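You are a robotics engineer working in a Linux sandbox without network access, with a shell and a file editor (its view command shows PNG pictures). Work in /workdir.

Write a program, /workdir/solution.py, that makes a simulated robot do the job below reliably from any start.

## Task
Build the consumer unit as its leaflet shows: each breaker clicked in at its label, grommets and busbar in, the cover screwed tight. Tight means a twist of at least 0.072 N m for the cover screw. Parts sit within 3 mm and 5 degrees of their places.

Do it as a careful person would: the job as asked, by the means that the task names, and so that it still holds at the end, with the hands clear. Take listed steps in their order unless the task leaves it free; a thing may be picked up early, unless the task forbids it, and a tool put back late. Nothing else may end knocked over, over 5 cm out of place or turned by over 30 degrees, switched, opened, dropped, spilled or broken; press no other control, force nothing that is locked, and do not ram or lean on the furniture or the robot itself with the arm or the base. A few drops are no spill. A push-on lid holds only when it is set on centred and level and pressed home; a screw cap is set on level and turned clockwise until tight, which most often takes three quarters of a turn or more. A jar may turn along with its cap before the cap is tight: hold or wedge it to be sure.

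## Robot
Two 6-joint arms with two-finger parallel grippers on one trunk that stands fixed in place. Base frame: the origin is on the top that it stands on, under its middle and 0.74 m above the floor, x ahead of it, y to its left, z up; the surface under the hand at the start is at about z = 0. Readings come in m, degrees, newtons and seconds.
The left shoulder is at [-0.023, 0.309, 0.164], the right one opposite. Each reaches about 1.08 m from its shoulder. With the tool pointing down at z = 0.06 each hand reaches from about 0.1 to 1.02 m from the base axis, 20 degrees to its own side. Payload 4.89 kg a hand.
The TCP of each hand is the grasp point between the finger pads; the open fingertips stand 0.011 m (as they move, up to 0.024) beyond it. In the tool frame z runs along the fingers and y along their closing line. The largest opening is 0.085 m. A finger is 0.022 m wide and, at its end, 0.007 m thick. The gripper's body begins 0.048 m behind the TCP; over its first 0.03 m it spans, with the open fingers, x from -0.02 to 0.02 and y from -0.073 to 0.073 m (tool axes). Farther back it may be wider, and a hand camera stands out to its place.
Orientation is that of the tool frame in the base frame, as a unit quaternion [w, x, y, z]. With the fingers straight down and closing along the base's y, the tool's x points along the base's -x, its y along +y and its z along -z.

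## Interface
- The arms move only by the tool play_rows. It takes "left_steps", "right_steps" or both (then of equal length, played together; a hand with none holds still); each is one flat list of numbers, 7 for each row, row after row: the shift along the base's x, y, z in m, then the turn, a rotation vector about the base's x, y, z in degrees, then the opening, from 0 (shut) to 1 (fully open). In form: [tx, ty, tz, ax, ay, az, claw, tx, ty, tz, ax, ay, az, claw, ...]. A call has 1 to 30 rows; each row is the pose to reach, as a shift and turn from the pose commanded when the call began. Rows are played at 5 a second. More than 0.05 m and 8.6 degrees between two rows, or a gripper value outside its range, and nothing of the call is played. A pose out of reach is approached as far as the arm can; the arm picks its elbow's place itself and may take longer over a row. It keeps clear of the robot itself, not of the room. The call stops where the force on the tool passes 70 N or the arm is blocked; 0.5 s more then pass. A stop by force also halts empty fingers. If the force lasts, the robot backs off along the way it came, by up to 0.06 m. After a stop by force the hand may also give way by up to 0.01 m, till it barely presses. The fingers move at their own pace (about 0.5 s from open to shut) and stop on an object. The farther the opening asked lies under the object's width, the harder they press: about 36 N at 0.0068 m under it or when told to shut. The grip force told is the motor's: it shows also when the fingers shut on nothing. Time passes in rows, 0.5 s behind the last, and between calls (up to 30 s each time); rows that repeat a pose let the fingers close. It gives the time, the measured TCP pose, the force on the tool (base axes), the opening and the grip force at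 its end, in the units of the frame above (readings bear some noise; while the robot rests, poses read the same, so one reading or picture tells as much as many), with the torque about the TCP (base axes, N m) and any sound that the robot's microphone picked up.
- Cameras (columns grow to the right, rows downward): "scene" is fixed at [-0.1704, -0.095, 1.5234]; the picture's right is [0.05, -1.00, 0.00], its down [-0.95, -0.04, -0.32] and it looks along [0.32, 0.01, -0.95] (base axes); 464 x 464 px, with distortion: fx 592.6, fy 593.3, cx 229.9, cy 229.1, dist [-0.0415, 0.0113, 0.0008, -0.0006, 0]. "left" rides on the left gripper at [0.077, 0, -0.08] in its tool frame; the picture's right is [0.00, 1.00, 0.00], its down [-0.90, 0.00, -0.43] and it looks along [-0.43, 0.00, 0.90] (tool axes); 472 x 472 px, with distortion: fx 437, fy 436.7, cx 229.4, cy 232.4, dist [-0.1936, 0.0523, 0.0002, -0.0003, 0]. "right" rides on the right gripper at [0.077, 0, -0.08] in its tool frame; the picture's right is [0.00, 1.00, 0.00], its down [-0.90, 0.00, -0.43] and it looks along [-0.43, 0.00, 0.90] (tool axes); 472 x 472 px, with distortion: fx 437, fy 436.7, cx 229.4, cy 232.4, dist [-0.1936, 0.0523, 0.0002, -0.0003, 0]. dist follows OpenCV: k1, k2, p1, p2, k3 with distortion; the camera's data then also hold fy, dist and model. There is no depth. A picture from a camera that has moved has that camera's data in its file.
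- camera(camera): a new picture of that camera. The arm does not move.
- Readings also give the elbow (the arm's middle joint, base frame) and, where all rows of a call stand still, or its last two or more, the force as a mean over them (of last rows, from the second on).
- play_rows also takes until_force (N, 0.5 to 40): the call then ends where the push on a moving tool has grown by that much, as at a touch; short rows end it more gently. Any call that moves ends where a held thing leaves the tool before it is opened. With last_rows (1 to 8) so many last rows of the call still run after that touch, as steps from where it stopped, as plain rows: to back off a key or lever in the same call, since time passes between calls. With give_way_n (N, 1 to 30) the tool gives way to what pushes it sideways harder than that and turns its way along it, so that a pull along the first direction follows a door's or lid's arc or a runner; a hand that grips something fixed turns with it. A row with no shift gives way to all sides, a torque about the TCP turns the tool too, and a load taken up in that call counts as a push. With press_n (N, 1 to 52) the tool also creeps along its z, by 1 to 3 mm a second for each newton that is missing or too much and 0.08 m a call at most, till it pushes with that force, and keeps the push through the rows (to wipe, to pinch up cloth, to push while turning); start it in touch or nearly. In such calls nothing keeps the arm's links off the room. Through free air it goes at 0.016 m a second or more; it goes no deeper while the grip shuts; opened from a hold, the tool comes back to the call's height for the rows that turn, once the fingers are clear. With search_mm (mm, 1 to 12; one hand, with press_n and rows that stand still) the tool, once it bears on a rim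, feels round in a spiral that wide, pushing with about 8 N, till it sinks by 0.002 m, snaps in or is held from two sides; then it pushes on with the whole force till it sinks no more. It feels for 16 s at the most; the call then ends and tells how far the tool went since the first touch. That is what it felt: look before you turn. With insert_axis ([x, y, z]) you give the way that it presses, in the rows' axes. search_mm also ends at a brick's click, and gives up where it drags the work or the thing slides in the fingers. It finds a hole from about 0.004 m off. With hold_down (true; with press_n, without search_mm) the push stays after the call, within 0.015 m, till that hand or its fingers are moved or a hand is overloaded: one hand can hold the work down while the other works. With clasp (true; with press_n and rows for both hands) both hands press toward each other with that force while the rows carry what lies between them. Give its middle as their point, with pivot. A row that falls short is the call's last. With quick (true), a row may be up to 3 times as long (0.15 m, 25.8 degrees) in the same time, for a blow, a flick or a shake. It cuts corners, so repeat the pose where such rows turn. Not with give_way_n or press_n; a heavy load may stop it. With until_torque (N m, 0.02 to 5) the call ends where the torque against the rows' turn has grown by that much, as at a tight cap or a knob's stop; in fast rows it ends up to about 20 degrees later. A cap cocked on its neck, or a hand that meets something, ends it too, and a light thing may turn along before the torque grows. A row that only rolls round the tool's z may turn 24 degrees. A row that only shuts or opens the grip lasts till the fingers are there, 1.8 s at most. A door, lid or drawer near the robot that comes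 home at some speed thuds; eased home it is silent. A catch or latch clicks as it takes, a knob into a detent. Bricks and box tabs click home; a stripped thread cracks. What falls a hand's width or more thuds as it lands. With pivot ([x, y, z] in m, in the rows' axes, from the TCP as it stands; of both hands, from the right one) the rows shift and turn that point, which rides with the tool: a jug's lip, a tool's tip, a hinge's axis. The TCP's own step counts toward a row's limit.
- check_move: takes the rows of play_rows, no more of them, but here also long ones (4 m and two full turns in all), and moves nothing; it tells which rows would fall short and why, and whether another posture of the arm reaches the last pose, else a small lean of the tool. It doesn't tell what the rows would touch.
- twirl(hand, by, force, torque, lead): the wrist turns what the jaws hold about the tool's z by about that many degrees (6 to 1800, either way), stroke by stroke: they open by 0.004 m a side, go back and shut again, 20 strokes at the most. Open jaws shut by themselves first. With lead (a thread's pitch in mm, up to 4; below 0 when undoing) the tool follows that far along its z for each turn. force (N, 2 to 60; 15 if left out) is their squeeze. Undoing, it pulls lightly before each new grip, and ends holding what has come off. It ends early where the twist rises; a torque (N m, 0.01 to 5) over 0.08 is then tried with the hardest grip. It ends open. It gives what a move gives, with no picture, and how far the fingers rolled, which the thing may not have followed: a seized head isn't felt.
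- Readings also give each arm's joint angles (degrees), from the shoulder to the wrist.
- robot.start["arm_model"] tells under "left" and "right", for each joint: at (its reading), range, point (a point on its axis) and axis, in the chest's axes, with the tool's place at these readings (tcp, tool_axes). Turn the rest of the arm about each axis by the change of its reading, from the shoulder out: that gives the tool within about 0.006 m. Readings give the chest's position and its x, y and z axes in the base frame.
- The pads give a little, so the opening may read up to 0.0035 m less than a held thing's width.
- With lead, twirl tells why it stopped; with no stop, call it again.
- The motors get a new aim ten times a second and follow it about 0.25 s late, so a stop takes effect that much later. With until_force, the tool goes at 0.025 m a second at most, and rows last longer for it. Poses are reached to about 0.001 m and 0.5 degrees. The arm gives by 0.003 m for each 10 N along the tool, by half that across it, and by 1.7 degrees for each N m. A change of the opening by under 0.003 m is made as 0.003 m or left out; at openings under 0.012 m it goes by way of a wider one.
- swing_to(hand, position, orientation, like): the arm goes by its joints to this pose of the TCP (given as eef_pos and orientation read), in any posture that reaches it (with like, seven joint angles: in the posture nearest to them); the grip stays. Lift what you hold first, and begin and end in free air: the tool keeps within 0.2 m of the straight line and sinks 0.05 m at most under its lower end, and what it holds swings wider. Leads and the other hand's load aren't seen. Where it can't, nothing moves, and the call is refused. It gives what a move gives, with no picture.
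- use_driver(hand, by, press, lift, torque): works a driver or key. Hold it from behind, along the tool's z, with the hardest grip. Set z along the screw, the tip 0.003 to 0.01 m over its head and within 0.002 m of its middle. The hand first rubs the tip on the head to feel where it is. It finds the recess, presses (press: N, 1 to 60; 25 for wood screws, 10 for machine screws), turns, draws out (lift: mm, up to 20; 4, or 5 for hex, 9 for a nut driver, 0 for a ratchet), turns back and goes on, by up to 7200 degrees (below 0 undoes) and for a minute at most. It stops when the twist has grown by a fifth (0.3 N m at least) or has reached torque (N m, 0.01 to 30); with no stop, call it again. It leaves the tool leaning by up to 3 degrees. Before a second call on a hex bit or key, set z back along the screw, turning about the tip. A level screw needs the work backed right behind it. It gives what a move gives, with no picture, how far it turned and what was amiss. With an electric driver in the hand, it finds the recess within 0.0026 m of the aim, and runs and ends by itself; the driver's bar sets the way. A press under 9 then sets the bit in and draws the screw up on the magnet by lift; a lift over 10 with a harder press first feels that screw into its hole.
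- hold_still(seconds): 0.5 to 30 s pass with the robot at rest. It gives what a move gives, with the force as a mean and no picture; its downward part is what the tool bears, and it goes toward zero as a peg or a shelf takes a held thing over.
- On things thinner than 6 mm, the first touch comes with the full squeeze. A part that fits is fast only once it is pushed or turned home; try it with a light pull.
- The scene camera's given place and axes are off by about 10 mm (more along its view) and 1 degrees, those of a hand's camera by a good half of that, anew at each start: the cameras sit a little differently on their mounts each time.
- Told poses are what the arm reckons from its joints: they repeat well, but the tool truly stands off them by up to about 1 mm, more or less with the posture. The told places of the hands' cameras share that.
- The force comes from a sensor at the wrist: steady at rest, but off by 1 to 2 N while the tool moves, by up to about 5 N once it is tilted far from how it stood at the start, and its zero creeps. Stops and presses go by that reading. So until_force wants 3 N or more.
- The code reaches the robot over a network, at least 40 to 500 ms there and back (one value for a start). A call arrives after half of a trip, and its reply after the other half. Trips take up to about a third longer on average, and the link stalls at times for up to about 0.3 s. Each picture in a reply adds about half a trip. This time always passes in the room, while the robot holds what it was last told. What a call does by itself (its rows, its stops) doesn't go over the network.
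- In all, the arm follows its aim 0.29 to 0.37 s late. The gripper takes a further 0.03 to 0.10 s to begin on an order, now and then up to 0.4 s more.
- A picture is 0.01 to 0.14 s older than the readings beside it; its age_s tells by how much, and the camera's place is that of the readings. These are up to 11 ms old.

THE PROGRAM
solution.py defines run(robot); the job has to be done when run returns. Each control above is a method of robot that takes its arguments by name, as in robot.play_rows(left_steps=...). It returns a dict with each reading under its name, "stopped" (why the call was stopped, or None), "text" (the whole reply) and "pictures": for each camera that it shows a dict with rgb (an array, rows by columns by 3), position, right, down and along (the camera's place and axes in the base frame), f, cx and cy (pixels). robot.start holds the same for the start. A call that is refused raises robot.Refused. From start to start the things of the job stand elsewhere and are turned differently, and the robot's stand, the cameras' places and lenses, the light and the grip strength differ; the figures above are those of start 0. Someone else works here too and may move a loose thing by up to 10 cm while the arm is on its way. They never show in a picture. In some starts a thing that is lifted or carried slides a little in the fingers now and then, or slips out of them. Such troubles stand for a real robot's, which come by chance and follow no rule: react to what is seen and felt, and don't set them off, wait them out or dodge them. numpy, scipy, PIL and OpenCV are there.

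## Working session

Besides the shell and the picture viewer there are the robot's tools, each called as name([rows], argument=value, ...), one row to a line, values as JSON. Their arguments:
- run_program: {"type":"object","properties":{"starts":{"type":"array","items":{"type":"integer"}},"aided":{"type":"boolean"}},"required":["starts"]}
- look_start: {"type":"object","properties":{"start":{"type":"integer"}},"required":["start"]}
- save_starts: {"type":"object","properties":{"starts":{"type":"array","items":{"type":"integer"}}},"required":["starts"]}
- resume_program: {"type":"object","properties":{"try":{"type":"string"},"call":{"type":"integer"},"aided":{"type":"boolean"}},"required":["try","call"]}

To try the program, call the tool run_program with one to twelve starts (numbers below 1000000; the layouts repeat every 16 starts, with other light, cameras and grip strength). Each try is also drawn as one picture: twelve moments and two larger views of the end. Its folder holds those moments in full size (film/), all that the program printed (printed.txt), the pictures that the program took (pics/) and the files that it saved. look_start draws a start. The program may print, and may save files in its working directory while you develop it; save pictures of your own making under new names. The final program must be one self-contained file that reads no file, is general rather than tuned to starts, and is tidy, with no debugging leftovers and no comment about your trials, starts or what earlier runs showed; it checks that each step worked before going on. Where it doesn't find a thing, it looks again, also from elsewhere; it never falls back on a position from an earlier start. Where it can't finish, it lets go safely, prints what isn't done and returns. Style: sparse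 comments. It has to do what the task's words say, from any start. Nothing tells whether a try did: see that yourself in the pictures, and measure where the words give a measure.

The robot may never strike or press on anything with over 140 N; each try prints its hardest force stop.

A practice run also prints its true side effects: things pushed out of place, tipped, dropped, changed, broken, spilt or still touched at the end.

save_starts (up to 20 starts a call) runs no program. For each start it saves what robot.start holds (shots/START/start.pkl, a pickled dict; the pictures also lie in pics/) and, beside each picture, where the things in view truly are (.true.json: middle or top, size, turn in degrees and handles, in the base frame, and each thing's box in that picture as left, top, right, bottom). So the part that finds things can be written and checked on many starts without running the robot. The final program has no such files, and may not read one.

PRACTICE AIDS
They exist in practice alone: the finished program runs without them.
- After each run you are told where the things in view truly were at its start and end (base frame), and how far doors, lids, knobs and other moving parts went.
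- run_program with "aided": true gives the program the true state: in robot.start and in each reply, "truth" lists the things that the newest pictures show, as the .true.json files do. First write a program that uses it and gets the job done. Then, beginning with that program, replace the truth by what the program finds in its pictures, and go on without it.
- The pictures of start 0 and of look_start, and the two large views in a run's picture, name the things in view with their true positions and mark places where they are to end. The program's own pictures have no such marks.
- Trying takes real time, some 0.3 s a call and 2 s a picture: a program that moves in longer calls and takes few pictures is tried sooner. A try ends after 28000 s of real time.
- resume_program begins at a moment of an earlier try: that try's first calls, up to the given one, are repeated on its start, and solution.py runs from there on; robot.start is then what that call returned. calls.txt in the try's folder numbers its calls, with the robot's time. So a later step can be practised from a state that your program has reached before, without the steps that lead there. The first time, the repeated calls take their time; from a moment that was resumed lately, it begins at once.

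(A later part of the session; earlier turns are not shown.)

```bash
cd /workdir && cat src/c_view.py src/d_room.py
```

```text
# ---------------------------------------------------------------- pictures and pose fitting

class View:
    """One picture. mount is the correction of the told camera pose, shared by a hand's pictures."""

    def __init__(self, picture, mount, hides=()):
        self.rgb = cv2.GaussianBlur(np.asarray(picture["rgb"], np.float32), (0, 0), 0.6)
        self.f = np.array([picture["f"], picture.get("fy", picture["f"])])
        self.c = np.array([picture["cx"], picture["cy"]])
        self.dist = np.array(picture.get("dist", np.zeros(5)), float)
        u, _, vt = np.linalg.svd(np.c_[picture["right"], picture["down"], picture["along"]])
        self.told = pose(picture["position"], u @ vt)
        self.mount, self.hides = mount, list(hides)
        self.size = np.array(self.rgb.shape[1::-1])
        slopes = np.linalg.norm(self.rgb[:, 2:] - self.rgb[:, :-2], axis=2) / 2
        self.grain = 0.4 + float(np.percentile(slopes, 35))

    @property
    def T(self):
        return self.told @ self.mount

    def project(self, points):
        T = self.T
        c = (points - T[:3, 3]) @ T[:3, :3]
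        depth = np.maximum(c[..., 2], 1e-4)
        x, y = np.clip(c[..., 0] / depth, -1.1, 1.1), np.clip(c[..., 1] / depth, -1.1, 1.1)
        k1, k2, p1, p2, k3 = self.dist
        r = x * x + y * y
        s = 1 + r * (k1 + r * (k2 + r * k3))
        bent = np.stack([x * s + 2 * p1 * x * y + p2 * (r + 2 * x * x),
                         y * s + 2 * p2 * x * y + p1 * (r + 2 * y * y)], -1)
        return bent * self.f + self.c

    def rays(self, uv):
        flat = cv2.undistortPoints(((uv - self.c) / self.f).reshape(-1, 1, 2), np.eye(3), self.dist).reshape(-1, 2)
        return unit(np.c_[flat, np.ones(len(flat))]) @ self.T[:3, :3].T

    def sample(self, uv):
        uv = np.asarray(uv, np.float32).reshape(len(uv), -1, 2)
        return cv2.remap(self.rgb, uv, None, cv2.INTER_LINEAR, borderMode=cv2.BORDER_REPLICATE)

    def frames(self, points):
        """Whether the patch that these points span reaches into the picture."""
        uv = self.project(points)
        return bool((uv.max(0) > 0).all() and (uv.min(0) < self.size).all())

    def sees(self, points, others=(), border=4):
        uv = self.project(points)
        free = ((uv > border) & (uv < self.size - 1 - border)).all(1)
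        free[free] = in_sight(self.T[:3, 3], points[free], [*self.hides, *others])
        return free


def in_sight(eye, points, things):
    free = np.ones(len(points), bool)
    for thing in things:
        if not free.any():
            break
        back = inv(thing.T)
        source = carry(back, eye)
        rays = carry(back, points[free]) - source
        radius = np.linalg.norm(thing.shape.bounds[1] - thing.shape.centre)
        if np.linalg.norm(np.cross(unit(rays), thing.shape.centre - source), axis=1).min() < radius:
            free[free] = thing.shape.cast(source, rays)[0] > 1 - 0.5 * MM / np.linalg.norm(rays, axis=1)
    return free


class Edges:
    """The edges of a shape that a view should show, and the steps in the picture near them."""

    def __init__(self, shape, T, view, others=()):
        self.view = view
        eye = carry(inv(T), view.T[:3, 3])
        P, along = shape.outline(eye)
        keep = view.sees(carry(T, P), others)
        P, along = P[keep], along[keep]
        across = np.cross(unit(P - eye), along)
        far = np.linalg.norm(P - eye, axis=1)
        keep = (shape.cast(eye, P - eye)[0] > 1 - 0.4 * MM / far) & (np.linalg.norm(across, axis=1) > 0.25)
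        P, along = P[keep], along[keep]
        pixel = unit(across[keep]) * far[keep, None] / view.f[0]
        pieces, faces = [], []
        for offset in (-2.2, -0.6, 0.6, 2.2):
            _, piece, axis = shape.cast(eye, P + offset * pixel - eye)
            pieces.append(piece)
            faces.append(np.where(piece < 0, -1, 3 * shape.paint[piece] + axis))
        lone = (faces[0] == faces[1]) & (faces[2] == faces[3])
        change = (shape.colour[pieces[2]] - shape.colour[pieces[1]]) * ((pieces[1] >= 0) & (pieces[2] >= 0))[:, None]
        plain = faces[1] == faces[2]
        self.P, self.along, self.pixel = P[lone], along[lone], pixel[lone]
        self.change = (unit(change) * (np.linalg.norm(change, axis=1) > 150)[:, None])[lone]
        self.weight = np.where(plain, 0.4, 1.0)[lone]

    def __len__(self):
        return len(self.P)

    def search(self, T, reach):
        view, P = self.view, carry(T, self.P)
        self.uv = view.project(P)
        along = unit(view.project(carry(T, self.P + 0.2 * MM * self.along)) - self.uv)
        normal = np.c_[-along[:, 1], along[:, 0]]
        side = view.project(carry(T, self.P + self.pixel)) - self.uv
        self.normal = normal * np.where((normal * side).sum(1) < 0, -1, 1)[:, None]
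        s = np.arange(-reach - 1.25, reach + 1.3, 0.5)
        grid = self.uv[:, None] + s[:, None] * self.normal[:, None]
        profile = sum(view.sample(grid + k * along[:, None]) for k in (-1.2, 0, 1.2)) / 3
        slope = (profile[:, 3:] - profile[:, :-3]) / 1.5
        signed = np.maximum((slope * self.change[:, None]).sum(-1), 0)
        g = np.where(self.change.any(1)[:, None], signed, np.linalg.norm(slope, axis=-1))
        a, b, c = g[:, :-2], g[:, 1:-1], g[:, 2:]
        peak = (b >= a) & (b > c)
        self.at = s[2:-3] + 0.25 + 0.25 * (a - c) / np.where(peak, a - 2 * b + c, -np.inf)
        b = b * peak
        self.strength = b ** 2 / (b ** 2 + (2.5 * view.grain) ** 2 + 0.1 * b.max(1, keepdims=True) ** 2)
        return self

    def pin(self, T):
        """Keeps only the steps that lie on the edges in this pose."""
        self.search(T, 2)
        miss, good, _, _ = self.match(T, 1.6)
        self.at, self.strength = miss[:, None], (good / self.weight)[:, None]
        return self

    def match(self, T, width):
        """Misses in pixels, their weights, the points, and how the misses change as the points move."""
        P = carry(T, self.P)
        uv = self.view.project(P)
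        miss = self.at - ((uv - self.uv) * self.normal).sum(1)[:, None]
        good = self.strength / (1 + (miss / width) ** 2) ** 2
        n, best = np.arange(len(P)), good.argmax(1)
        slope = np.stack([((self.view.project(P + 1e-5 * e) - uv) * self.normal).sum(1) for e in (X, Y, Z)], 1)
        return miss[n, best], good[n, best] * self.weight, P, slope / 1e-5


def nudge(T, x, pivot, axes):
    R = from_rotvec(axes @ x[3:])
    return pose(pivot + R @ (T[:3, 3] - pivot) + axes @ x[:3], R @ T[:3, :3])


def twist_rows(P, slope, pivot, axes):
    return np.c_[slope @ axes, np.cross(P - pivot, slope) @ axes]


def spread(mm, deg):
    return np.r_[np.multiply(mm, MM), np.radians(deg)]


ON_TABLE = spread((20, 20, 1.0), (0.4, 0.4, 20))


def fit(shape, T0, views, sigma=ON_TABLE, axes=np.eye(3), reaches=(6, 4, 2.5, 2), others=(), pivot=None, slack=0.7):
    """The pose near T0 at which the shape's edges lie on the pictures', the share that do, and their count.

    Each picture may have been taken some slack (mm) off its told place."""
    pivot = carry(T0, shape.centre) if pivot is None else pivot
    views = [v for v in views if v.frames(carry(T0, shape.corners))]
    sigma = np.r_[sigma, np.full(3 * len(views), slack * MM + 1e-6)]
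    x, T, seen = np.zeros(len(sigma)), T0, []

    def shown(i):
        return pose(x[6 + 3 * i:9 + 3 * i]) @ T

    for k, reach in enumerate(reaches):
        if k % 2 == 0:
            seen = [(i, e) for i, e in enumerate(Edges(shape, T, v, others) for v in views) if len(e)]
        for i, e in seen:
            e.search(shown(i), reach)
        for width in (0.8, 0.55, 0.4):
            H, b = np.diag(sigma ** -2.0), -x / sigma ** 2
            for i, e in seen:
                miss, w, P, slope = e.match(shown(i), width * reach)
                J, own = np.c_[twist_rows(P, slope, pivot + axes @ x[:3], axes), slope], np.r_[:6, 6 + 3 * i:9 + 3 * i]
                H[np.ix_(own, own)] += J.T @ (J * w[:, None])
                b[own] += J.T @ (miss * w)
            x = x + np.linalg.solve(H, b)
            T = nudge(T0, x[:6], pivot, axes)
    count = sum(e.weight.sum() for _, e in seen)
    return T, sum(e.match(shown(i), 1.6)[1].sum() for i, e in seen) / max(count, 1), count


def tones(shape, T, views, others=()):
    """The colour that each paint shows on the shape's upper faces, and what lies around it, per picture."""
    found = []
    for view in views:
        uv = view.project(carry(T, shape.corners))
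        low, high = np.maximum(uv.min(0) - 8, 2), np.minimum(uv.max(0) + 8, view.size - 3)
        if (high - low < 10).any():
            continue
        step = max(1, math.sqrt((high - low).prod() / 3000))
        uv = np.stack(np.meshgrid(*(np.arange(a, b, step) for a, b in zip(low, high))), -1).reshape(-1, 2)
        eye, rays = view.T[:3, 3], view.rays(uv)
        depth, piece, axis = shape.cast(carry(inv(T), eye), rays @ T[:3, :3])
        depth = np.where(piece < 0, np.linalg.norm(carry(T, shape.centre) - eye), depth)
        clear = view.sees(eye + rays * depth[:, None], others) & ((piece < 0) | (axis == np.abs(T[2, :3]).argmax()))
        colours, paint = view.sample(uv)[:, 0], np.where(piece < 0, -1, shape.paint[piece])
        names = [*PAINT, "around"]
        found.append({names[k]: np.median(colours[clear & (paint == k)], 0) + 1
                      for k in set(paint) if (clear & (paint == k)).sum() * step ** 2 >= 20})
    return found


def contrast(seen, a, b):
    """The log ratio of two paints' colours; None where no picture shows both."""
    ratios = [np.log(t[a] / t[b]) for t in seen if a in t and b in t]
    return np.median(ratios, 0) if ratios else None


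def tint(ratio):
    hue = ratio - ratio.mean()
    return np.r_[hue / max(0.3, np.linalg.norm(hue)), 0.5 * np.clip(ratio.mean(), -1.5, 0)]


def unlikeness(ratio, paint):
    """How far a colour, given as a log ratio to white, is from a paint."""
    if ratio is None:
        return 1.0
    return float(np.linalg.norm(tint(ratio) - tint(0.6 * np.log(np.divide(PAINT[paint], PAINT["white"])))))


# ---------------------------------------------------------------- clearances

class Solids:
    """Posed blocks and cylinders, to measure distances to."""

    def __init__(self, things):
        rows = [(t.T[:3, :3], carry(t.T, t.shape.mid[k]), t.shape.half[k], t.shape.round[k])
                for t in things for k in np.flatnonzero(t.shape.solid)]
        R, mid, self.half, self.round = (np.array(c) for c in zip(*rows))
        self.axes = np.concatenate(R, 1)
        self.offset = np.einsum("mij,mi->mj", R, mid).ravel()

    def gaps(self, balls):
        d = np.abs(balls[:, :3] @ self.axes - self.offset).reshape(len(balls), -1, 3)
        d[:, self.round, 0] = np.hypot(d[:, self.round, 0], d[:, self.round, 1])
        d[:, self.round, 1] = 0
        d -= self.half
        out = np.maximum(d, 0)
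        return (np.sqrt((out * out).sum(-1)) + np.minimum(d.max(-1), 0)).min(1) - balls[:, 3]


def moved(T, balls):
    return np.c_[carry(T, balls[:, :3]), balls[:, 3]]


@functools.lru_cache(64)
def hand_balls(gap):
    """Balls that fill the gripper in the tool frame; the bulky ones have some room to spare."""
    tip, g = tip_reach(gap) / MM, gap / 2 / MM
    balls = [(0, 0, -105, 42), (0, 0, -140, 45), (83, 0, -92, 23), (58, 0, -103, 12),
             (-43, 0, -81, 21), (-43, 0, -99, 21), (0, 0, -67, 22)]
    for s in (-1, 1):
        balls += [(x, s * (g + 3.6), tip - z, 3.6) for x in (-7.4, 0, 7.4) for z in (3.6, 11, 18, 26, 34)]
        balls += [(x, s * (g + y), tip, 0) for x in (-11, 11) for y in (0, 7.2)]
        balls += [(0, s * (g + 7), tip - z, 7.5) for z in (13, 22, 31)]
        balls += [(x, s * (g + y), tip - z, 10) for x in (-10, 10) for y, z in ((8, 49), (20, 48))]
        balls += [(0, s * 24, -72, 23), (0, s * 56, -68, 18), (0, s * (36 + 0.6 * g), tip - 66, 17)]
    return np.array(balls) * MM


@functools.lru_cache(64)
def part_balls(shape):
    """Small balls along the edges of a carried part."""
    P = shape.outline(shape.centre + X)[0]
    _, first = np.unique(np.round(P / 0.008), axis=0, return_index=True)
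    P = np.r_[P[first], shape.corners] if not shape.round[shape.solid].any() else P[::2]
    return np.c_[P, np.zeros(len(P))]


def overlaps(thing, others):
    balls = moved(thing.T, np.r_[part_balls(thing.shape), [[*thing.shape.centre, 0]]])
    return bool(others) and Solids(others).gaps(balls).min() < -0.003


def finger_shape(gap):
    tip, g = tip_reach(gap) / MM, gap / 2 / MM
    pieces = []
    for s in (-1, 1):
        pieces += [box("black", 11.8, (s * (g - 0.7), s * (g + 8.5)), (tip - 39, tip + 0.8)),
                   box("black", 9, (s * g, s * (g + 15)), (tip - 39, tip - 3)),
                   box("black", 20, (s * (g - 2), s * (g + 32)), (-70, tip - 34))]
    return Shape(pieces, 1000)


def tube(r, length):
    return Shape([rod("grey", 0, 0, r, (0, length))], 1000)


FOOT = Shape([rod("grey", 0, 0, 76, (0, 30)), rod("grey", 0, 0, 64, (0, 232))], 1000)
HOUSING, UPPER_TUBE, ELBOW, FORE_TUBE = tube(63, 150), tube(52, 425), tube(60, 270), tube(44, 392)
WRIST_TUBE, KNUCKLE = tube(42, 250), tube(42, 160)
GRIPPER = Shape([rod("grey", 0, 0, 42, (-300, -78)), box("grey", 21, 74, (-90, 25)),
                 box("grey", (-57, 102), 20, (-112, -70))], 1000)
MAST = [Thing("mast", Shape([rod("grey", 0, 0, 48, (0, 80)), box("grey", (-100, 68), 28, (80, 104))], 1000), pose()),
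        Thing("mast", tube(18, 1100), pose((0, 0, 0.1), ry(-14)))]
SELF_MARGIN = 0.016


def arm_things(chain, q):
    """The links, from the base to the hand."""
    T, side, shoulder, elbow, wrist, out = chain.frames(q)
    across = aiming(side, Z)
    links = [(FOOT, pose(chain.base)), (HOUSING, pose(shoulder + 0.062 * side, across)),
             (UPPER_TUBE, pose(shoulder + 0.138 * side, aiming(elbow - shoulder, side))),
             (FORE_TUBE, pose(elbow + 0.007 * side, aiming(wrist - elbow, side))),
             (ELBOW, pose(elbow - 0.058 * side, across)), (WRIST_TUBE, pose(wrist - 0.06 * side, across)),
             (KNUCKLE, pose(wrist + SIDE * side - 0.055 * out, aiming(out, side))), (GRIPPER, T)]
    return [Thing("arm", shape, place) for shape, place in links]


def arm_balls(chain, q):
    """The tool pose, and balls along the upper arm, the forearm and the wrist."""
    T, side, shoulder, elbow, wrist, out = chain.frames(q)
    knuckle, top = wrist + SIDE * side, T[:3, 3] - HAND * T[:3, 2]

    def row(a, b, n, r):
        return np.c_[a + np.linspace(0, 1, n)[:, None] * (b - a), np.full(n, r)]

    upper = [row(shoulder + 0.1 * side, shoulder + 0.175 * side, 3, 0.066),
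             row(shoulder + 0.138 * side, elbow + 0.138 * side, 8, 0.06), row(elbow - 0.02 * side, elbow + 0.17 * side, 4, 0.07)]
    fore = row(elbow, wrist, 9, 0.052)
    joints = [row(wrist - 0.025 * side, knuckle, 5, 0.05), row(knuckle - 0.025 * out, top, 4, 0.05),
              row(top - 0.025 * T[:3, 2], top + 0.07 * T[:3, 2], 4, 0.05)]
    return T, np.concatenate(upper), fore, np.concatenate(joints)


class Space:
    """Tells how clear of the room and of the robot a posture of one arm is."""

    def __init__(self, chain, things, other_arm, gap, load=None, floor=0.0):
        self.chain, self.floor = chain, floor
        self.room, self.robot = Solids(things), Solids(other_arm + MAST)
        self.hand = hand_balls(gap) if load is None else np.r_[hand_balls(gap), load]

    def of_hand(self, T):
        return self.room.gaps(moved(T, self.hand)).min()

    def gaps(self, q):
        """To the room, to the robot itself, and down to the floor level."""
        T, upper, fore, wrist = arm_balls(self.chain, q)
        hand, own = moved(T, self.hand), arm_things(self.chain, q)
        balls = np.r_[hand, wrist, fore, upper]
        bulk = np.where(balls[:, 3] > 0.015, 0.007, 0)
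        n, m = len(hand) + len(wrist), len(balls) - len(upper)
        robot = min((self.robot.gaps(balls) + bulk).min(), (Solids(own[:3]).gaps(balls[:n]) + bulk[:n]).min(),
                    Solids(own[3:4]).gaps(hand).min() + 0.007)
        return np.array([self.room.gaps(balls).min(), robot - SELF_MARGIN,
                         (balls[:m, 2] - balls[:m, 3]).min() - self.floor])


LEVERS = np.radians([0.6, 0.6, 0.5, 0.3, 0.27, 0.12])
WAY_MARGINS = np.array([0.018, 0.008, 0.0])


def effort(a, b):
    """Roughly how far the hand goes between two postures."""
    return np.linalg.norm((a - b) * LEVERS, axis=-1)


def route(space, start, goal, rounds=500):
    """Postures that lead from start to goal; near its ends the way may be as tight as they are."""
    ends = [(q, np.minimum(space.gaps(q) - 0.001, WAY_MARGINS)) for q in (start, goal)]

    def fits(q):
        need = np.min([WAY_MARGINS] + [gaps for end, gaps in ends if effort(q, end) < 0.15], 0)
        return (space.gaps(q) >= need).all()

    def free(a, b):
        n = math.ceil(effort(a, b) / 0.02)
        return all(fits(a + (b - a) * k / n) for k in sorted(range(1, n + 1), key=lambda k: -(k & -k)))

    def shorten(way):
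        if len(way) < 3:
            return way
        far = next(k for k in range(len(way) - 1, 0, -1) if k == 1 or free(way[0], way[k]))
        return way[:1] + shorten(way[far:])

    if free(start, goal):
        return [start, goal]
    for rise in (0.04, 0.1, 0.2):
        way = [start, *(space.chain.ik(shift(z=rise) @ space.chain.fk(q)) for q in (start, goal)), goal]
        if all(q is not None for q in way) and all(free(a, b) for a, b in zip(way, way[1:])):
            return shorten(way)
    rng, trees = np.random.default_rng(1), [[[start]], [[goal]]]
    for k in range(rounds):
        aim = start + rng.random(6) * (goal - start) + rng.normal(size=6) * (15 + k / 8) * [1, 0.6, 0.8, 0.8, 0.6, 1.5]
        aim = np.clip(aim, space.chain.limits[:, 0] + 5, space.chain.limits[:, 1] - 5)
        aim[4] = np.clip(aim[4], 8, 165)
        for side, longest in ((k % 2, 0.25), (1 - k % 2, np.inf)):
            branch = min(trees[side], key=lambda way: effort(way[-1], aim))
            aim = branch[-1] + (aim - branch[-1]) * min(1, longest / max(effort(branch[-1], aim), 1e-9))
            if not free(branch[-1], aim):
                break
            trees[side].append(branch + [aim])
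        else:
            return shorten(trees[0][-1] + trees[1][-1][-2::-1])
    return None
```

```bash
cd /workdir && cat src/e_find.py src/f_parts.py
```

```text
# ---------------------------------------------------------------- searching the table

CELL, BINS = 0.002, 12


def unveiled(view, things):
    """Which pixels show none of these things."""
    coarse = view.size // 4 + 1
    rays, eye = view.rays(np.indices(coarse).reshape(2, -1).T * 4.0), view.T[:3, 3]
    ground = eye + rays * (eye[2] / np.maximum(-rays[:, 2:], 0.1))
    free = in_sight(eye, ground, things).reshape(coarse)
    free = cv2.erode(free.astype(np.uint8), np.ones((3, 3), np.uint8))
    u, v = ((np.arange(n) + 2) // 4 for n in view.size)
    return free[np.ix_(u.clip(0, coarse[0] - 1), v.clip(0, coarse[1] - 1))].T > 0


def edge_rays(view, free):
    """The picture's edge points as pairs of rays, a step apart along the edge, and their strengths."""
    gx, gy = (cv2.Sobel(view.rgb, cv2.CV_32F, *d) / 8 for d in ((1, 0), (0, 1)))
    xx, yy, xy = (gx * gx).sum(2), (gy * gy).sum(2), (gx * gy).sum(2)
    size = np.sqrt(xx + yy)
    v, u = np.nonzero((size > 1.5 * view.grain) & free)
    angle = np.arctan2(2 * xy[v, u], (xx - yy)[v, u]) / 2
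    uv, normal = np.c_[u, v].astype(float), np.c_[np.cos(angle), np.sin(angle)]
    a, c = (ndimage.map_coordinates(size, (uv + s * normal).T[::-1], order=1) for s in (-1, 1))
    b = size[v, u]
    peak = (b >= a) & (b > c) & ((uv > 1) & (uv < view.size - 2)).all(1)
    uv = (uv + normal * (0.5 * (a - c) / np.where(peak, a - 2 * b + c, -1))[:, None])[peak]
    strength = (b ** 2 / (b ** 2 + (3 * view.grain) ** 2))[peak]
    return view.rays(uv), view.rays(uv + normal[peak, ::-1] * [-1, 1]), strength


class Survey:
    """Edges of many pictures, laid on level planes: at their own height they agree."""

    def __init__(self, views, low, high):
        self.views, self.low = views, np.array(low, float)
        self.size = np.ceil((np.array(high) - low) / CELL).astype(int)
        self.free = [unveiled(v, v.hides) for v in views]
        self.forget([])

    def forget(self, known):
        """Leaves out the edges that these things account for."""
        self.bare = [free & unveiled(v, known) for v, free in zip(self.views, self.free)]
        self.rays, self.levels = [edge_rays(v, bare) for v, bare in zip(self.views, self.bare)], {}

    def grid(self, every, z):
        coarse = self.size // every + 1
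        return np.c_[self.low + np.indices(coarse).reshape(2, -1).T * every * CELL, np.full(coarse.prod(), z)], coarse

    def spread_out(self, values, coarse, every):
        warp = np.array([[every, 0, 0], [0, every, 0]], float)
        return cv2.warpAffine(values.reshape(coarse).astype(np.float32), warp, tuple(map(int, self.size[::-1])),
                              borderMode=cv2.BORDER_REPLICATE)

    def cover(self, z):
        """How many pictures show each cell of this level."""
        (grid, coarse), count = self.grid(6, z), 0
        for view, free in zip(self.views, self.free):
            uv = view.project(grid)
            u, v = np.clip(uv, 0, view.size - 1).astype(int).T
            count = count + (free[v, u] & ((uv > 1) & (uv < view.size - 2)).all(1))
        return self.spread_out(count, coarse, 6)

    def level(self, z):
        z = round(z / 0.003) * 0.003
        if z not in self.levels:
            total = np.zeros((*self.size, BINS), np.float32)
            for view, (a, b, strength) in zip(self.views, self.rays):
                eye = view.T[:3, 3]
                p, q = (eye[:2] + r[:, :2] * ((z - eye[2]) / np.minimum(r[:, 2], -1e-3))[:, None] for r in (a, b))
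                cell = np.round((p - self.low) / CELL).astype(int)
                keep = ((cell >= 0) & (cell < self.size)).all(1) & (a[:, 2] < -0.4)
                if not keep.any():
                    continue
                bins = np.arctan2(*(q - p)[keep].T[::-1]) / np.pi * BINS
                first = cell[keep].min(0)
                i, j = (cell[keep] - first).T
                marks = np.zeros((i.max() + 1, j.max() + 1, BINS), np.float32)
                for k in (np.floor(bins), np.ceil(bins)):
                    np.maximum.at(marks, (i, j, k.astype(int) % BINS), strength[keep])
                marks = cv2.addWeighted(marks, 1 / 3, cv2.dilate(marks, np.ones((3, 3), np.uint8)), 2 / 3, 0)
                total[first[0]:first[0] + len(marks), first[1]:first[1] + marks.shape[1]] += marks
            total = np.ascontiguousarray(total.transpose(2, 0, 1)) / (np.maximum(self.cover(z), 1) + 0.7)
            self.levels[z] = (100 * np.clip(total - cv2.blur(total.mean(0), (9, 9)), 0, 1)).astype(np.uint8)
        return self.levels[z]

    def sweep(self, shape, rest, most, span=180, taken=()):
        """The likeliest poses of a shape that rests like this, with their shares of matching edges."""
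        centre = carry(rest, shape.centre) * [1, 1, 0]
        points, tangents = shape.outline(carry(inv(rest), centre + Z))
        P, along = carry(rest, points) - centre, tangents @ rest[:3, :3].T
        eyes = [carry(inv(rest), centre + rz(a) @ [0.3, 0, 1]) for a in range(45, 360, 90)]
        open_sky = sum(shape.cast(eye, points - eye)[0] > 1 - 0.8 * MM for eye in eyes)
        keep = np.flatnonzero((np.abs(along[:, 2]) < 0.9) & (open_sky >= 3) & (P[:, 2] < 0.085))
        keep = keep[np.unique(np.linspace(0, len(keep) - 1, 70).astype(int))]
        P, along = P[keep], along[keep]
        radius = np.hypot(P[:, 0], P[:, 1]).max()
        size = np.ptp(P, axis=0)
        slim = [1.1 * size[0], 0] if size[0] > 1.5 * size[1] and size[1] < 0.03 else None
        pad, (n, m) = int(radius / CELL) + 2, self.size
        maps = {z: np.pad(self.level(z), ((0, 0), (pad, pad), (pad, pad))) for z in set(P[:, 2].round(3))}
        best, yaws = np.zeros((n, m), np.uint16), np.zeros((n, m), np.float32)
        for yaw in np.linspace(-span, span, math.ceil(2 * span / min(10, math.degrees(0.004 / radius))) + 1):
            cells = np.round((P @ rz(yaw).T)[:, :2] / CELL).astype(int) + pad
            bins = np.round((np.arctan2(along[:, 1], along[:, 0]) + math.radians(yaw)) / np.pi * BINS).astype(int)
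            total = np.zeros((n, m), np.uint16)
            for z, k, (i, j) in zip(P[:, 2].round(3), bins % BINS, cells):
                total += maps[z][k, i:i + n, j:j + m]
            if slim:
                step = np.round(rz(yaw)[:2, :2] @ slim / CELL).astype(int)
                total = cv2.subtract(total, (np.roll(total, step, (0, 1)) + np.roll(total, -step, (0, 1))) // 3)
            yaws[total > best] = yaw
            best = np.maximum(best, total)
        for thing in taken:
            self.fill(best, carry(thing.T, thing.shape.corners), 0)
        found = []
        for _ in range(most):
            i, j = np.unravel_index(best.argmax(), best.shape)
            place = pose([*(self.low + CELL * np.array([i, j])), 0], rz(yaws[i, j]))
            found.append((best[i, j] / 100 / len(P), place @ pose(-centre) @ rest))
            cv2.circle(best, (int(j), int(i)), 5, 0, -1)
        return found

    def pick_out(self, wanted, known, least=0.55, hints=()):
        """The things that show best; wanted holds (name, shape, rests, how many), hints (name, pose)."""
        found, things = [], []
        for name, shape, rests, count in wanted:
            guesses = [T for rest in rests for _, T in self.sweep(shape, rest, count + 2, taken=known)]
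            for T in guesses + [T for hinted, T in hints if hinted == name]:
                T, score, seen = fit(shape, T, self.views, reaches=(5, 3, 2, 2), others=known)
                found.append((score * (seen > 25), count, Thing(name, shape, T)))
        for score, count, thing in sorted(found, key=lambda f: -f[0]):
            if score > least and sum(t.name == thing.name for t in things) < count and not overlaps(thing, things):
                things.append(thing)
        return things

    def specks(self, most):
        """Small, lone, glinting spots on the bare table, the plainest first."""
        grid, coarse = self.grid(1, 0.003)
        total, count = np.zeros((2, *coarse), np.float32)
        for view, bare in zip(self.views, self.bare):
            light = np.log(view.rgb.mean(2) + 8)
            busy = cv2.GaussianBlur(np.abs(light - cv2.GaussianBlur(light, (0, 0), 2.5)), (0, 0), 1.5)
            uv = view.project(grid).reshape(*coarse, 2).astype(np.float32)
            shown = cv2.remap(bare.astype(np.float32), uv, None, cv2.INTER_NEAREST)
            total += shown * np.sqrt(cv2.remap(busy, uv, None, cv2.INTER_LINEAR))
            count += shown
        busy = (total / (count + 0.1)) ** 2
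        ring = np.abs(np.hypot(*np.indices((21, 21)) - 10) - 8.5) < 1.5
        lone = cv2.GaussianBlur(busy, (0, 0), 2) - 0.6 * cv2.dilate(busy, ring.astype(np.uint8))
        lone[cv2.erode(count, np.ones((3, 3), np.uint8)) < 1] = 0
        found = []
        for _ in range(most):
            i, j = np.unravel_index(lone.argmax(), lone.shape)
            found.append((float(lone[i, j]), np.array([*(self.low + CELL * np.array([i, j])), 0.003])))
            cv2.circle(lone, (int(j), int(i)), 7, 0, -1)
        return found

    def fill(self, chart, points, value):
        cells = np.round((points[:, :2] - self.low) / CELL).astype(np.int32)[:, ::-1]
        cv2.fillConvexPoly(chart, cv2.convexHull(np.ascontiguousarray(cells)), value)

    def foreign(self, things):
        """Blocks around the coloured patches of the table that no known thing accounts for."""
        grid, coarse = self.grid(3, 0.01)
        seen, coloured = np.zeros((2, len(grid)))
        for view in self.views:
            free = view.sees(grid, things)
            if free.sum() > 100:
                colours = np.log(view.sample(view.project(grid[free]))[:, 0] + 8)
                hues = colours[:, [0, 2]] - colours[:, [1]]
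                seen[free] += 1
                coloured[free] += np.linalg.norm(hues - np.median(hues, 0), axis=1) > 0.2
        mask = (self.spread_out(coloured > 0.7 * seen, coarse, 3) > 0.5).astype(np.uint8)
        mask = cv2.morphologyEx(mask, cv2.MORPH_OPEN, np.ones((7, 7), np.uint8))
        blocks = []
        for outline in cv2.findContours(mask, cv2.RETR_EXTERNAL, cv2.CHAIN_APPROX_SIMPLE)[0]:
            middle, size, yaw = cv2.minAreaRect(np.ascontiguousarray(outline[..., ::-1]))
            a, b = np.array(size) * CELL / 2 / MM
            if min(a, b) > 16:
                shape = Shape([box("wood", a + 3, b + 3, (0, 25)), box("wood", a - 15, b - 15, (0, 85))], 1000)
                blocks.append(Thing("foreign", shape, pose([*(self.low + CELL * np.array(middle)), 0], rz(yaw))))
        return blocks


ROUGH = spread((20, 20, 10), (0.8, 0.8, 5))


def spot_box(view, around, reach, rest, span):
    """Where one picture, taken at its word, has the box."""
    guesses = Survey([view], around[:2] - reach - 0.15, around[:2] + reach + 0.15).sweep(BASE, rest, 3, span)
    fits = [fit(BASE, T @ turn(rz(a)), [view], ROUGH, reaches=(8, 6, 4, 3, 2, 2)) for _, T in guesses for a in (0, 180)]
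    return max(fits, key=lambda f: f[1] * f[2] ** 0.3)


def calibrate(mount, T, views):
    """Fits the box and the hand camera's true place together; mount is changed in place."""
    mount[:] = np.eye(4)
    pinned = []
    for view in views:
        place, score, _ = spot_box(view, T[:3, 3], 0.02, turn(rz(heading(T[:3, 0]))), 2)
        if score > 0.5:
            pinned.append((place, Edges(BASE, place, view).pin(place)))
    if len(pinned) < 3:
        return T, 0.0
    yaw = heading(sum(place[:3, 0] for place, _ in pinned))
    pinned = [e for place, e in pinned if place[:3, 0] @ rz(yaw)[:, 0] > 0]
    T = T0 = pose(T[:3, 3] * [1, 1, 0], rz(yaw))
    x, sigma = np.zeros(12), np.r_[spread((30, 30, 0.5), (0.2, 0.2, 10)), spread((5, 5, 9), (0.6, 0.6, 0.6))]
    for reach in (100, 20, 4, 3, 2):
        seen = pinned if reach > 10 else [Edges(BASE, T, v).search(T, reach) for v in views]
        for width in (0.8, 0.55, 0.4):
            H, b = np.diag(sigma ** -2.0), -x / sigma ** 2
            for e in seen:
                miss, w, P, slope = e.match(T, width * reach)
                J = np.c_[twist_rows(P, slope, T[:3, 3], np.eye(3)),
                          -twist_rows(P, slope, e.view.T[:3, 3], e.view.told[:3, :3])]
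                H += J.T @ (J * w[:, None])
                b += J.T @ (miss * w)
            x = x + np.linalg.solve(H, b)
            T, mount[:] = nudge(T0, x[:6], T0[:3, 3], np.eye(3)), pose(x[6:9], from_rotvec(x[9:]))
    return T, sorted(e.match(T, 1.6)[1].sum() / max(e.weight.sum(), 1) for e in seen)[1]


# ---------------------------------------------------------------- the parts and the ways to hold them

HALF_TURN = turn(rz(180))
RAIL_Z, SLOT_Y, SLOT_Z, NOTCH_Y, NOTCH_Z, RIM_Z, LID_Z = np.array([17.2, -35, 53.2, 73.45, 51, 82, 84.6]) * MM
NOTCHES, HOLES = np.array([-60, 0, 60]) * MM, np.array([-104, 104]) * MM
BREAKERS = {"red": ("main switch", 2), "black": ("earth leakage breaker", 2), "purple": ("oven breaker", 1),
            "yellow": ("hob breaker", 1), "blue": ("socket breaker", 1), "orange": ("fan breaker", 1),
            "green": ("lighting breaker", 1), "white": ("blanking piece", 1)}


def resting(shape, R):
    return pose((0, 0, -(shape.corners @ R[2]).min()), R)


class Grip:
    """The TCP's pose on a part, the width that it holds, and the opening that it comes and goes with."""

    def __init__(self, T, width, opening, cost, final):
        self.T, self.width, self.opening, self.cost, self.final = T, width, opening, cost, final


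def grips(across, width, spares, tips, cost=0.0, final=False, ahead=-Z):
    """tips holds (the middle of the fingertips in mm, the hand's lean from ahead about the closing line)."""
    found = []
    for (tip, lean), (k, spare), side in itertools.product(tips, enumerate(spares), (1, -1)):
        R = aiming(from_rotvec(math.radians(lean) * across) @ ahead, side * across)
        T = pose(np.array(tip) * MM - tip_reach(width * MM - 0.002) * R[:, 2], R)
        found.append(Grip(T, width * MM, (width + 2 * spare) * MM, cost + 0.3 * k + final * abs(lean) / 20, final))
    return found


def leaning(leans, low):
    """Fingertips that lean both ways, with their lower corner at this height."""
    return [((0, 0, low + 11 * math.sin(math.radians(a))), s * a) for a in leans for s in (-1, 1)]


class Kind:
    def __init__(self, plain, rests, holds):
        self.plain, self.rests, self.grips = plain, rests, holds


def breaker_kind(ways):
    plain = breaker_shape(ways, None)
    holds = grips(Y, 44.2, (9, 5), [((x, 0, 49), 0) for x in ((-4, 4) if ways == 1 else (0,))], final=True)
    holds += grips(Y, 44.2, (9, 5), leaning((25, 45, 60, 90), 48.5))
    holds += grips(X, 18 * ways - 0.5, (7,), [((0, 0, 44), 0)] + leaning((25, 50), 42), 0.5)
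    for s in (-1, 1):
        holds += grips(Z, 45.5, (8,), [((0, y, 22.75), a) for y in (-36, 36) for a in (-30, 0, 30)], 1.0, ahead=s * X)
    return Kind(plain, [resting(plain, R) for R in (rz(0), ry(90), rx(90))], holds)


def grommet_kind():
    holds = grips(Y, 9, (8, 4), [((0, 0, 14), 0)], final=True)
    holds += grips(Y, 9, (8, 4), [((x, 0, 18), 0) for x in (-5, 0, 5)], 0.5, True)
    holds += grips(Y, 9, (8, 4), leaning((25, 45), 12) + leaning((25,), 17))
    holds += grips(X, 34, (7,), [((0, 0, 16), 0)] + [((0, s * y, z), -s * a) for s in (-1, 1)
                                                     for y, z, a in ((4.3, 12, 45), (-3.4, 15, 90))], 0.5)
    return Kind(GROMMET, [pose(), resting(GROMMET, rx(90))], holds)


def busbar_kind():
    def tab(*tips):
        return [((0, s * y, z), -s * a) for y, z, a in tips for s in (-1, 1)]

    holds = grips(X, 21.4, (7,), tab((3, 16, 0), (3.5, 18, 20), (5.4, 15.6, 35)), final=True)
    return Kind(BUSBAR, [pose(), resting(BUSBAR, rx(90))], holds + grips(X, 21.4, (7,), tab((-3.4, 26.5, 90), (1, 20, 65))))


KINDS = {
    1: breaker_kind(1), 2: breaker_kind(2), "grommet": grommet_kind(), "busbar": busbar_kind(),
    "cover": Kind(COVER, [shift(z=0.006)], grips(Y, 11, (5,), [((0, 36.95, 7), 0)], final=True)),
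    "screw": Kind(SCREW, [pose((0, 0, 0.0041), ry(79.5))], []),
}


class Part(Thing):
    """goal is its pose in the box's frame; a part that is alike when turned round has a twin there."""

    def __init__(self, name, kind, shape, T, twins=True):
        super().__init__(name, shape, T)
        self.kind, self.twins, self.goal, self.done = KINDS[kind], twins, None, False
```

```bash
cd /workdir && cat src/g_arm.py src/h_bench.py
```

```text
# ---------------------------------------------------------------- moving and looking

class Trouble(Exception):
    """A step didn't work out."""


PARKED = np.array([100.0, -25, 70, 45, 90, 0])
CAMERA_LEAN = 25.5


class Arm:
    def __init__(self, bench, name):
        start = bench.robot.start
        self.bench, self.name = bench, name
        self.chain = Chain(start["arm_model"][name], np.array(start["chest position"]))
        self.read(start)
        self.opening = min(self.gap, FULL_GAP)
        self.mount, self.load, self.box = np.eye(4), None, None
        self.lens = inv(self.T) @ View(start["pictures"][name], self.mount).told

    def read(self, reply):
        w, x, y, z = reply[self.name + "_orientation"]
        self.T = pose(reply[self.name + "_eef_pos"], Rotation.from_quat([x, y, z, w]).as_matrix())
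        self.q = np.delete(np.array(reply[self.name + "_joint angles"], float), 2)
        self.gap, self.force = reply[self.name + "_finger_gap"], np.array(reply[self.name + "_ft_force"])

    @property
    def other(self):
        return next(arm for arm in self.bench.arms if arm is not self)

    def call(self, tool, **arguments):
        reply = getattr(self.bench.robot, tool)(**arguments)
        for arm in self.bench.arms:
            arm.read(reply)
        return reply

    def rows(self, poses):
        claw = min(1.0, self.opening / FULL_GAP)
        return {self.name + "_steps": [float(v) for T in poses for v in (
            *(T[:3, 3] - self.T[:3, 3]), *np.degrees(rotvec(T[:3, :3] @ self.T[:3, :3].T)), claw)]}

    def play(self, poses, **options):
        """Plays TCP poses as rows, till they end or one call is stopped; gives the last reply."""
        while True:
            n = next((k for k, T in enumerate(poses[:30]) if apart(self.T, T)[1] > 165), 30)
            part, poses = poses[:n], poses[n:]
            reply = self.call("play_rows", **self.rows(part), **options)
            if reply["stopped"] or not poses or apart(self.T, part[-1])[0] > 0.008:
                return reply

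    def follow(self, poses):
        reply = self.play(poses + poses[-1:])
        far, angle = apart(self.T, poses[-1])
        if reply["stopped"] or far > 0.008 or angle > 3:
            raise Trouble(reply["stopped"] or f"the {self.name} hand fell short")

    def straight(self, T, step=0.02):
        self.follow(line(self.T, T, step))

    def grip(self, opening):
        self.opening = opening
        return self.play([self.T] * 3)

    def reaches(self, poses):
        return "every row is in reach" in self.bench.robot.check_move(**self.rows(poses))

    def space(self, gap=None, load=None, without=(), floor=0.0, other=None):
        things = [t for t in self.bench.obstacles() if t not in without]
        balls = None if load is None else moved(load.T, part_balls(load.shape))
        other = arm_things(self.other.chain, PARKED if other is None else other)
        return Space(self.chain, things, other, self.gap if gap is None else gap, balls, floor)

    def travel(self, q):
        """Goes to a posture, above all that may stand on the table."""
        if q is not PARKED and effort(self.other.q, PARKED) > 0.03:
            self.other.travel(PARKED)
        gap = self.gap if self.load else max(self.gap, self.opening)
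        way = route(self.space(gap, self.load, floor=self.bench.floor, other=self.other.q), self.q, q)
        if way is None:
            raise Trouble(f"there is no free way for the {self.name} arm")
        poses = []
        for a, b in zip(way, way[1:]):
            fine = [self.chain.fk(a + (b - a) * t) for t in np.linspace(0, 1, 41)]
            steps = np.array([apart(A, B) for A, B in zip(fine, fine[1:])]) / [0.04, 7.5]
            along = np.r_[0, np.cumsum(steps.max(1) + 1e-9)]
            marks = np.interp(np.linspace(0, along[-1], math.ceil(along[-1]) + 1), along, np.linspace(0, 1, 41))
            poses += [self.chain.fk(a + (b - a) * t) for t in marks]
        self.follow(poses[1:])

    def screens(self, q, other):
        return arm_things(self.chain, q)[:5] + arm_things(self.other.chain, other) + MAST

    def look(self):
        picture = self.bench.robot.camera(camera=self.name)["pictures"][self.name]
        fingers = Thing("fingers", finger_shape(self.gap), self.T)
        return View(picture, self.mount, [fingers] + self.screens(self.q, self.other.q))

    def outlook(self, target, distance, angles, others=()):
        """The handiest posture for a view of target, of these (heading, lean, cost); None if there is none."""
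        options, space = [], self.space(floor=self.bench.floor)
        for yaw, lean, cost in angles:
            R = rz(yaw) @ ry(CAMERA_LEAN - lean) @ DOWN
            T = pose(target - distance * R @ self.lens[:3, 2] - R @ self.lens[:3, 3], R)
            T[2, 3] = max(T[2, 3], self.bench.floor + 0.026)
            q = self.chain.ik(T, margin=8)
            if q is not None:
                options.append((cost + effort(q, self.q), q, carry(T, self.lens[:3, 3])))
        for _, q, eye in sorted(options, key=lambda o: o[0]):
            if (space.gaps(q) >= WAY_MARGINS).all() and in_sight(eye, target[None], [*self.screens(q, PARKED), *others])[0]:
                return q
        return None

    def look_at(self, target, distance, angles, others=()):
        q = self.outlook(np.asarray(target, float), distance, angles, others)
        if q is None:
            return None
        self.opening = FULL_GAP
        self.travel(q)
        return self.look()


def angles(leans, yaws=range(-180, 180, 15)):
    """Camera headings and leans; each later lean is less welcome."""
    return [(yaw, lean, 0.4 * k) for k, lean in enumerate(leans) for yaw in yaws]


# ---------------------------------------------------------------- what is on the table

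def block_out(x, y, height):
    return Thing("unseen", Shape([box("grey", x, y, (0, height))], 10000), pose())


def lever_looks(thing, ways, views, others):
    """The colour at the lever's place, for both ways round that the breaker may stand."""
    shape = breaker_shape(ways, "red")
    return [contrast(tones(shape, T, views, others), "red", "white") for T in (thing.T, thing.T @ HALF_TURN)]


def best_way_round(shape, T, views, others):
    fits = [fit(shape, place, views, reaches=(3, 2), others=others) for place in (T, T @ HALF_TURN)]
    return max(fits, key=lambda f: f[1])[0]


class Bench:
    """The robot, and what it knows of the table."""

    def __init__(self, robot):
        self.robot = robot
        self.arms = [Arm(self, name) for name in HANDS]
        self.things, self.views, self.floor = [], [], 0.27
        self.unseen = [block_out((710, 1500), 1500, 420)]
        self.stands = [MAST[0]] + [Thing("foot", FOOT, pose(arm.chain.base)) for arm in self.arms]

    def obstacles(self):
        return self.things + self.unseen

    def named(self, name):
        return [t for t in self.things if t.name == name]

    def besides(self, *things):
        return [t for t in self.things if t not in things]

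    def find_box(self):
        for arm in self.arms:
            for x, y in itertools.product((0.35, 0.2, 0.5), (0, -0.22, 0.22, -0.44, 0.44)):
                view = arm.look_at((x, y, 0), 0.46, angles((10, 25)))
                if view is not None:
                    T, score, count = spot_box(view, np.array([x, y]), 0.1, pose(), 180)
                    if score > 0.6 and count > 200:
                        return T
        raise Trouble("the box is nowhere to be seen")

    def calibrate(self, arm, T):
        views, side = [], np.sign(arm.chain.base[1])
        for sights in (((110, 25), (45, 45), (0, 5), (-45, 45), (-110, 25)), ((80, 15), (20, 30), (-20, 30), (-80, 15))):
            for yaw, lean in sights:
                views.append(arm.look_at(T[:3, 3] + 0.04 * Z, 0.36, angles((lean, 25), side * yaw + np.array([-20, 0, 20]))))
            views = [v for v in views if v]
            arm.box, score = calibrate(arm.mount, T, views)
            if score > 0.55:
                return views
        raise Trouble(f"the {arm.name} camera's pictures of the box don't agree")

    def survey(self):
        T = self.find_box()
        middle = T[:3, 3] * [1, 1, 0]
        self.area = (-0.06, middle[1] - 0.58), (0.67, middle[1] + 0.62)
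        spots = [middle + [x, y, 0] for k, y in enumerate(np.linspace(-0.42, 0.42, 7))
                 for x in ((-0.22, 0.05), (0.05, -0.22))[k % 2]]
        for arm, own in zip(self.arms, (spots[6:], spots[:6][::-1])):
            self.views += self.calibrate(arm, T)
            self.views += [v for v in (arm.look_at(p, 0.41, angles((0, 15, 30))) for p in own) if v]
            T = arm.box
        self.box = Thing("box", BASE, blend(self.arms[0].box, self.arms[1].box, 0.5))
        self.things = [self.box]
        self.take_stock()
        self.fence()

    def fence(self):
        """From here on the hands may go low, except beyond what has been looked at."""
        for (_, y), s in zip(self.area, (-1, 1)):
            self.unseen += [block_out((160, 1500), (y / MM, s * 2000), 70),
                            block_out(1500, (s * max(abs(y) / MM + 150, 720), s * 2000), 200)]
        self.floor = 0.1

    def take_stock(self):
        survey = Survey(self.views, *self.area)

        def add(*wanted, **options):
            found = survey.pick_out(wanted, self.things + self.stands, **options)
            self.things += found
            return found

        add(("cover", COVER, KINDS["cover"].rests, 1), least=0.65)
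        add(("rack", RACK, [pose()], 1), least=0.65)
        add(("holder", HOLDER, [pose()], 1), least=0.65)
        survey.forget(self.things)
        for leaflet in add(("leaflet", LEAFLET, [pose((0, 0, 0.005), rx(55))], 1)):
            leaflet.shape = LEAFLET_BULK
        for block in add(("block", BLOCK, [pose()], 1)):
            T = best_way_round(DRIVER, block.T @ shift(z=0.006), self.views, self.things)
            self.things.append(Thing("driver", DRIVER, T))
        survey.forget(self.named("leaflet") + self.named("driver"))
        add((1, KINDS[1].plain, KINDS[1].rests[:1], 6), (2, KINDS[2].plain, KINDS[2].rests[:2], 2), least=0.58)
        self.things += survey.foreign(self.things + self.stands)
        survey.forget(self.things)
        add(("grommet", GROMMET, [pose()], 3), ("busbar", BUSBAR, KINDS["busbar"].rests, 1), hints=self.slots(), least=0.53)
        survey.forget(self.things)
        self.specks = [p for _, p in survey.specks(8)]
        self.name_breakers()
        self.things = [Part(t.name, t.name, t.shape, t.T, t.name != "cover") if t.name in KINDS else t for t in self.things]
        for cover in self.named("cover"):
            cover.T = best_way_round(COVER, cover.T, self.views, self.besides(cover))

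    def slots(self):
        """Where grommets and busbar may stand in their rack."""
        places = [("grommet", shift(x, 0, 0.008)) for x in (-0.14, -0.08, -0.02)] + [("busbar", shift(0.1, 0, 0.0075))]
        return [(name, T @ place) for rack in self.named("rack") for T in (rack.T, rack.T @ HALF_TURN) for name, place in places]

    def name_breakers(self):
        for ways in (1, 2):
            found, paints = self.named(ways), [p for p in BREAKERS if BREAKERS[p][1] == ways]
            looks = [lever_looks(t, ways, self.views, self.besides(t)) for t in found]
            costs = [[(max if p == "white" else min)(unlikeness(r, p) for r in two) for p in paints] for two in looks]
            for i, k in zip(*linear_sum_assignment(np.reshape(costs, (-1, len(paints))))):
                paint = paints[k]
                shape = breaker_shape(ways, None if paint == "white" else paint)
                T = best_way_round(shape, found[i].T, self.views, self.besides(found[i]))
                self.things[self.things.index(found[i])] = Part(BREAKERS[paint][0], ways, shape, T, paint == "white")

    def read_labels(self):
        """The middle of each breaker's place along the rail, by the colours of the label strip."""
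        paints, ways, costs = [p for p in BREAKERS for _ in range(BREAKERS[p][1])], np.arange(-81, 82, 18) * MM, []
        for x in ways:
            P = carry(self.box.T, [(x, 0.072, 0.044), (x, 0.072, 0.0505)])
            facing = [v for v in self.views if unit(v.T[:3, 3] - P[0]) @ self.box.T[:3, 1] < -0.3 and v.sees(P, [self.box]).all()]
            if not facing:
                raise Trouble("the labels can't be read")
            ratio = np.median([np.log(np.divide(*(v.sample(v.project(P))[:, 0] + 1))) for v in facing], 0)
            costs.append([unlikeness(ratio, p) for p in paints])
        labels = np.array(paints)[linear_sum_assignment(costs)[1]]
        return {BREAKERS[p][0]: ways[labels == p].mean() for p in BREAKERS}
```

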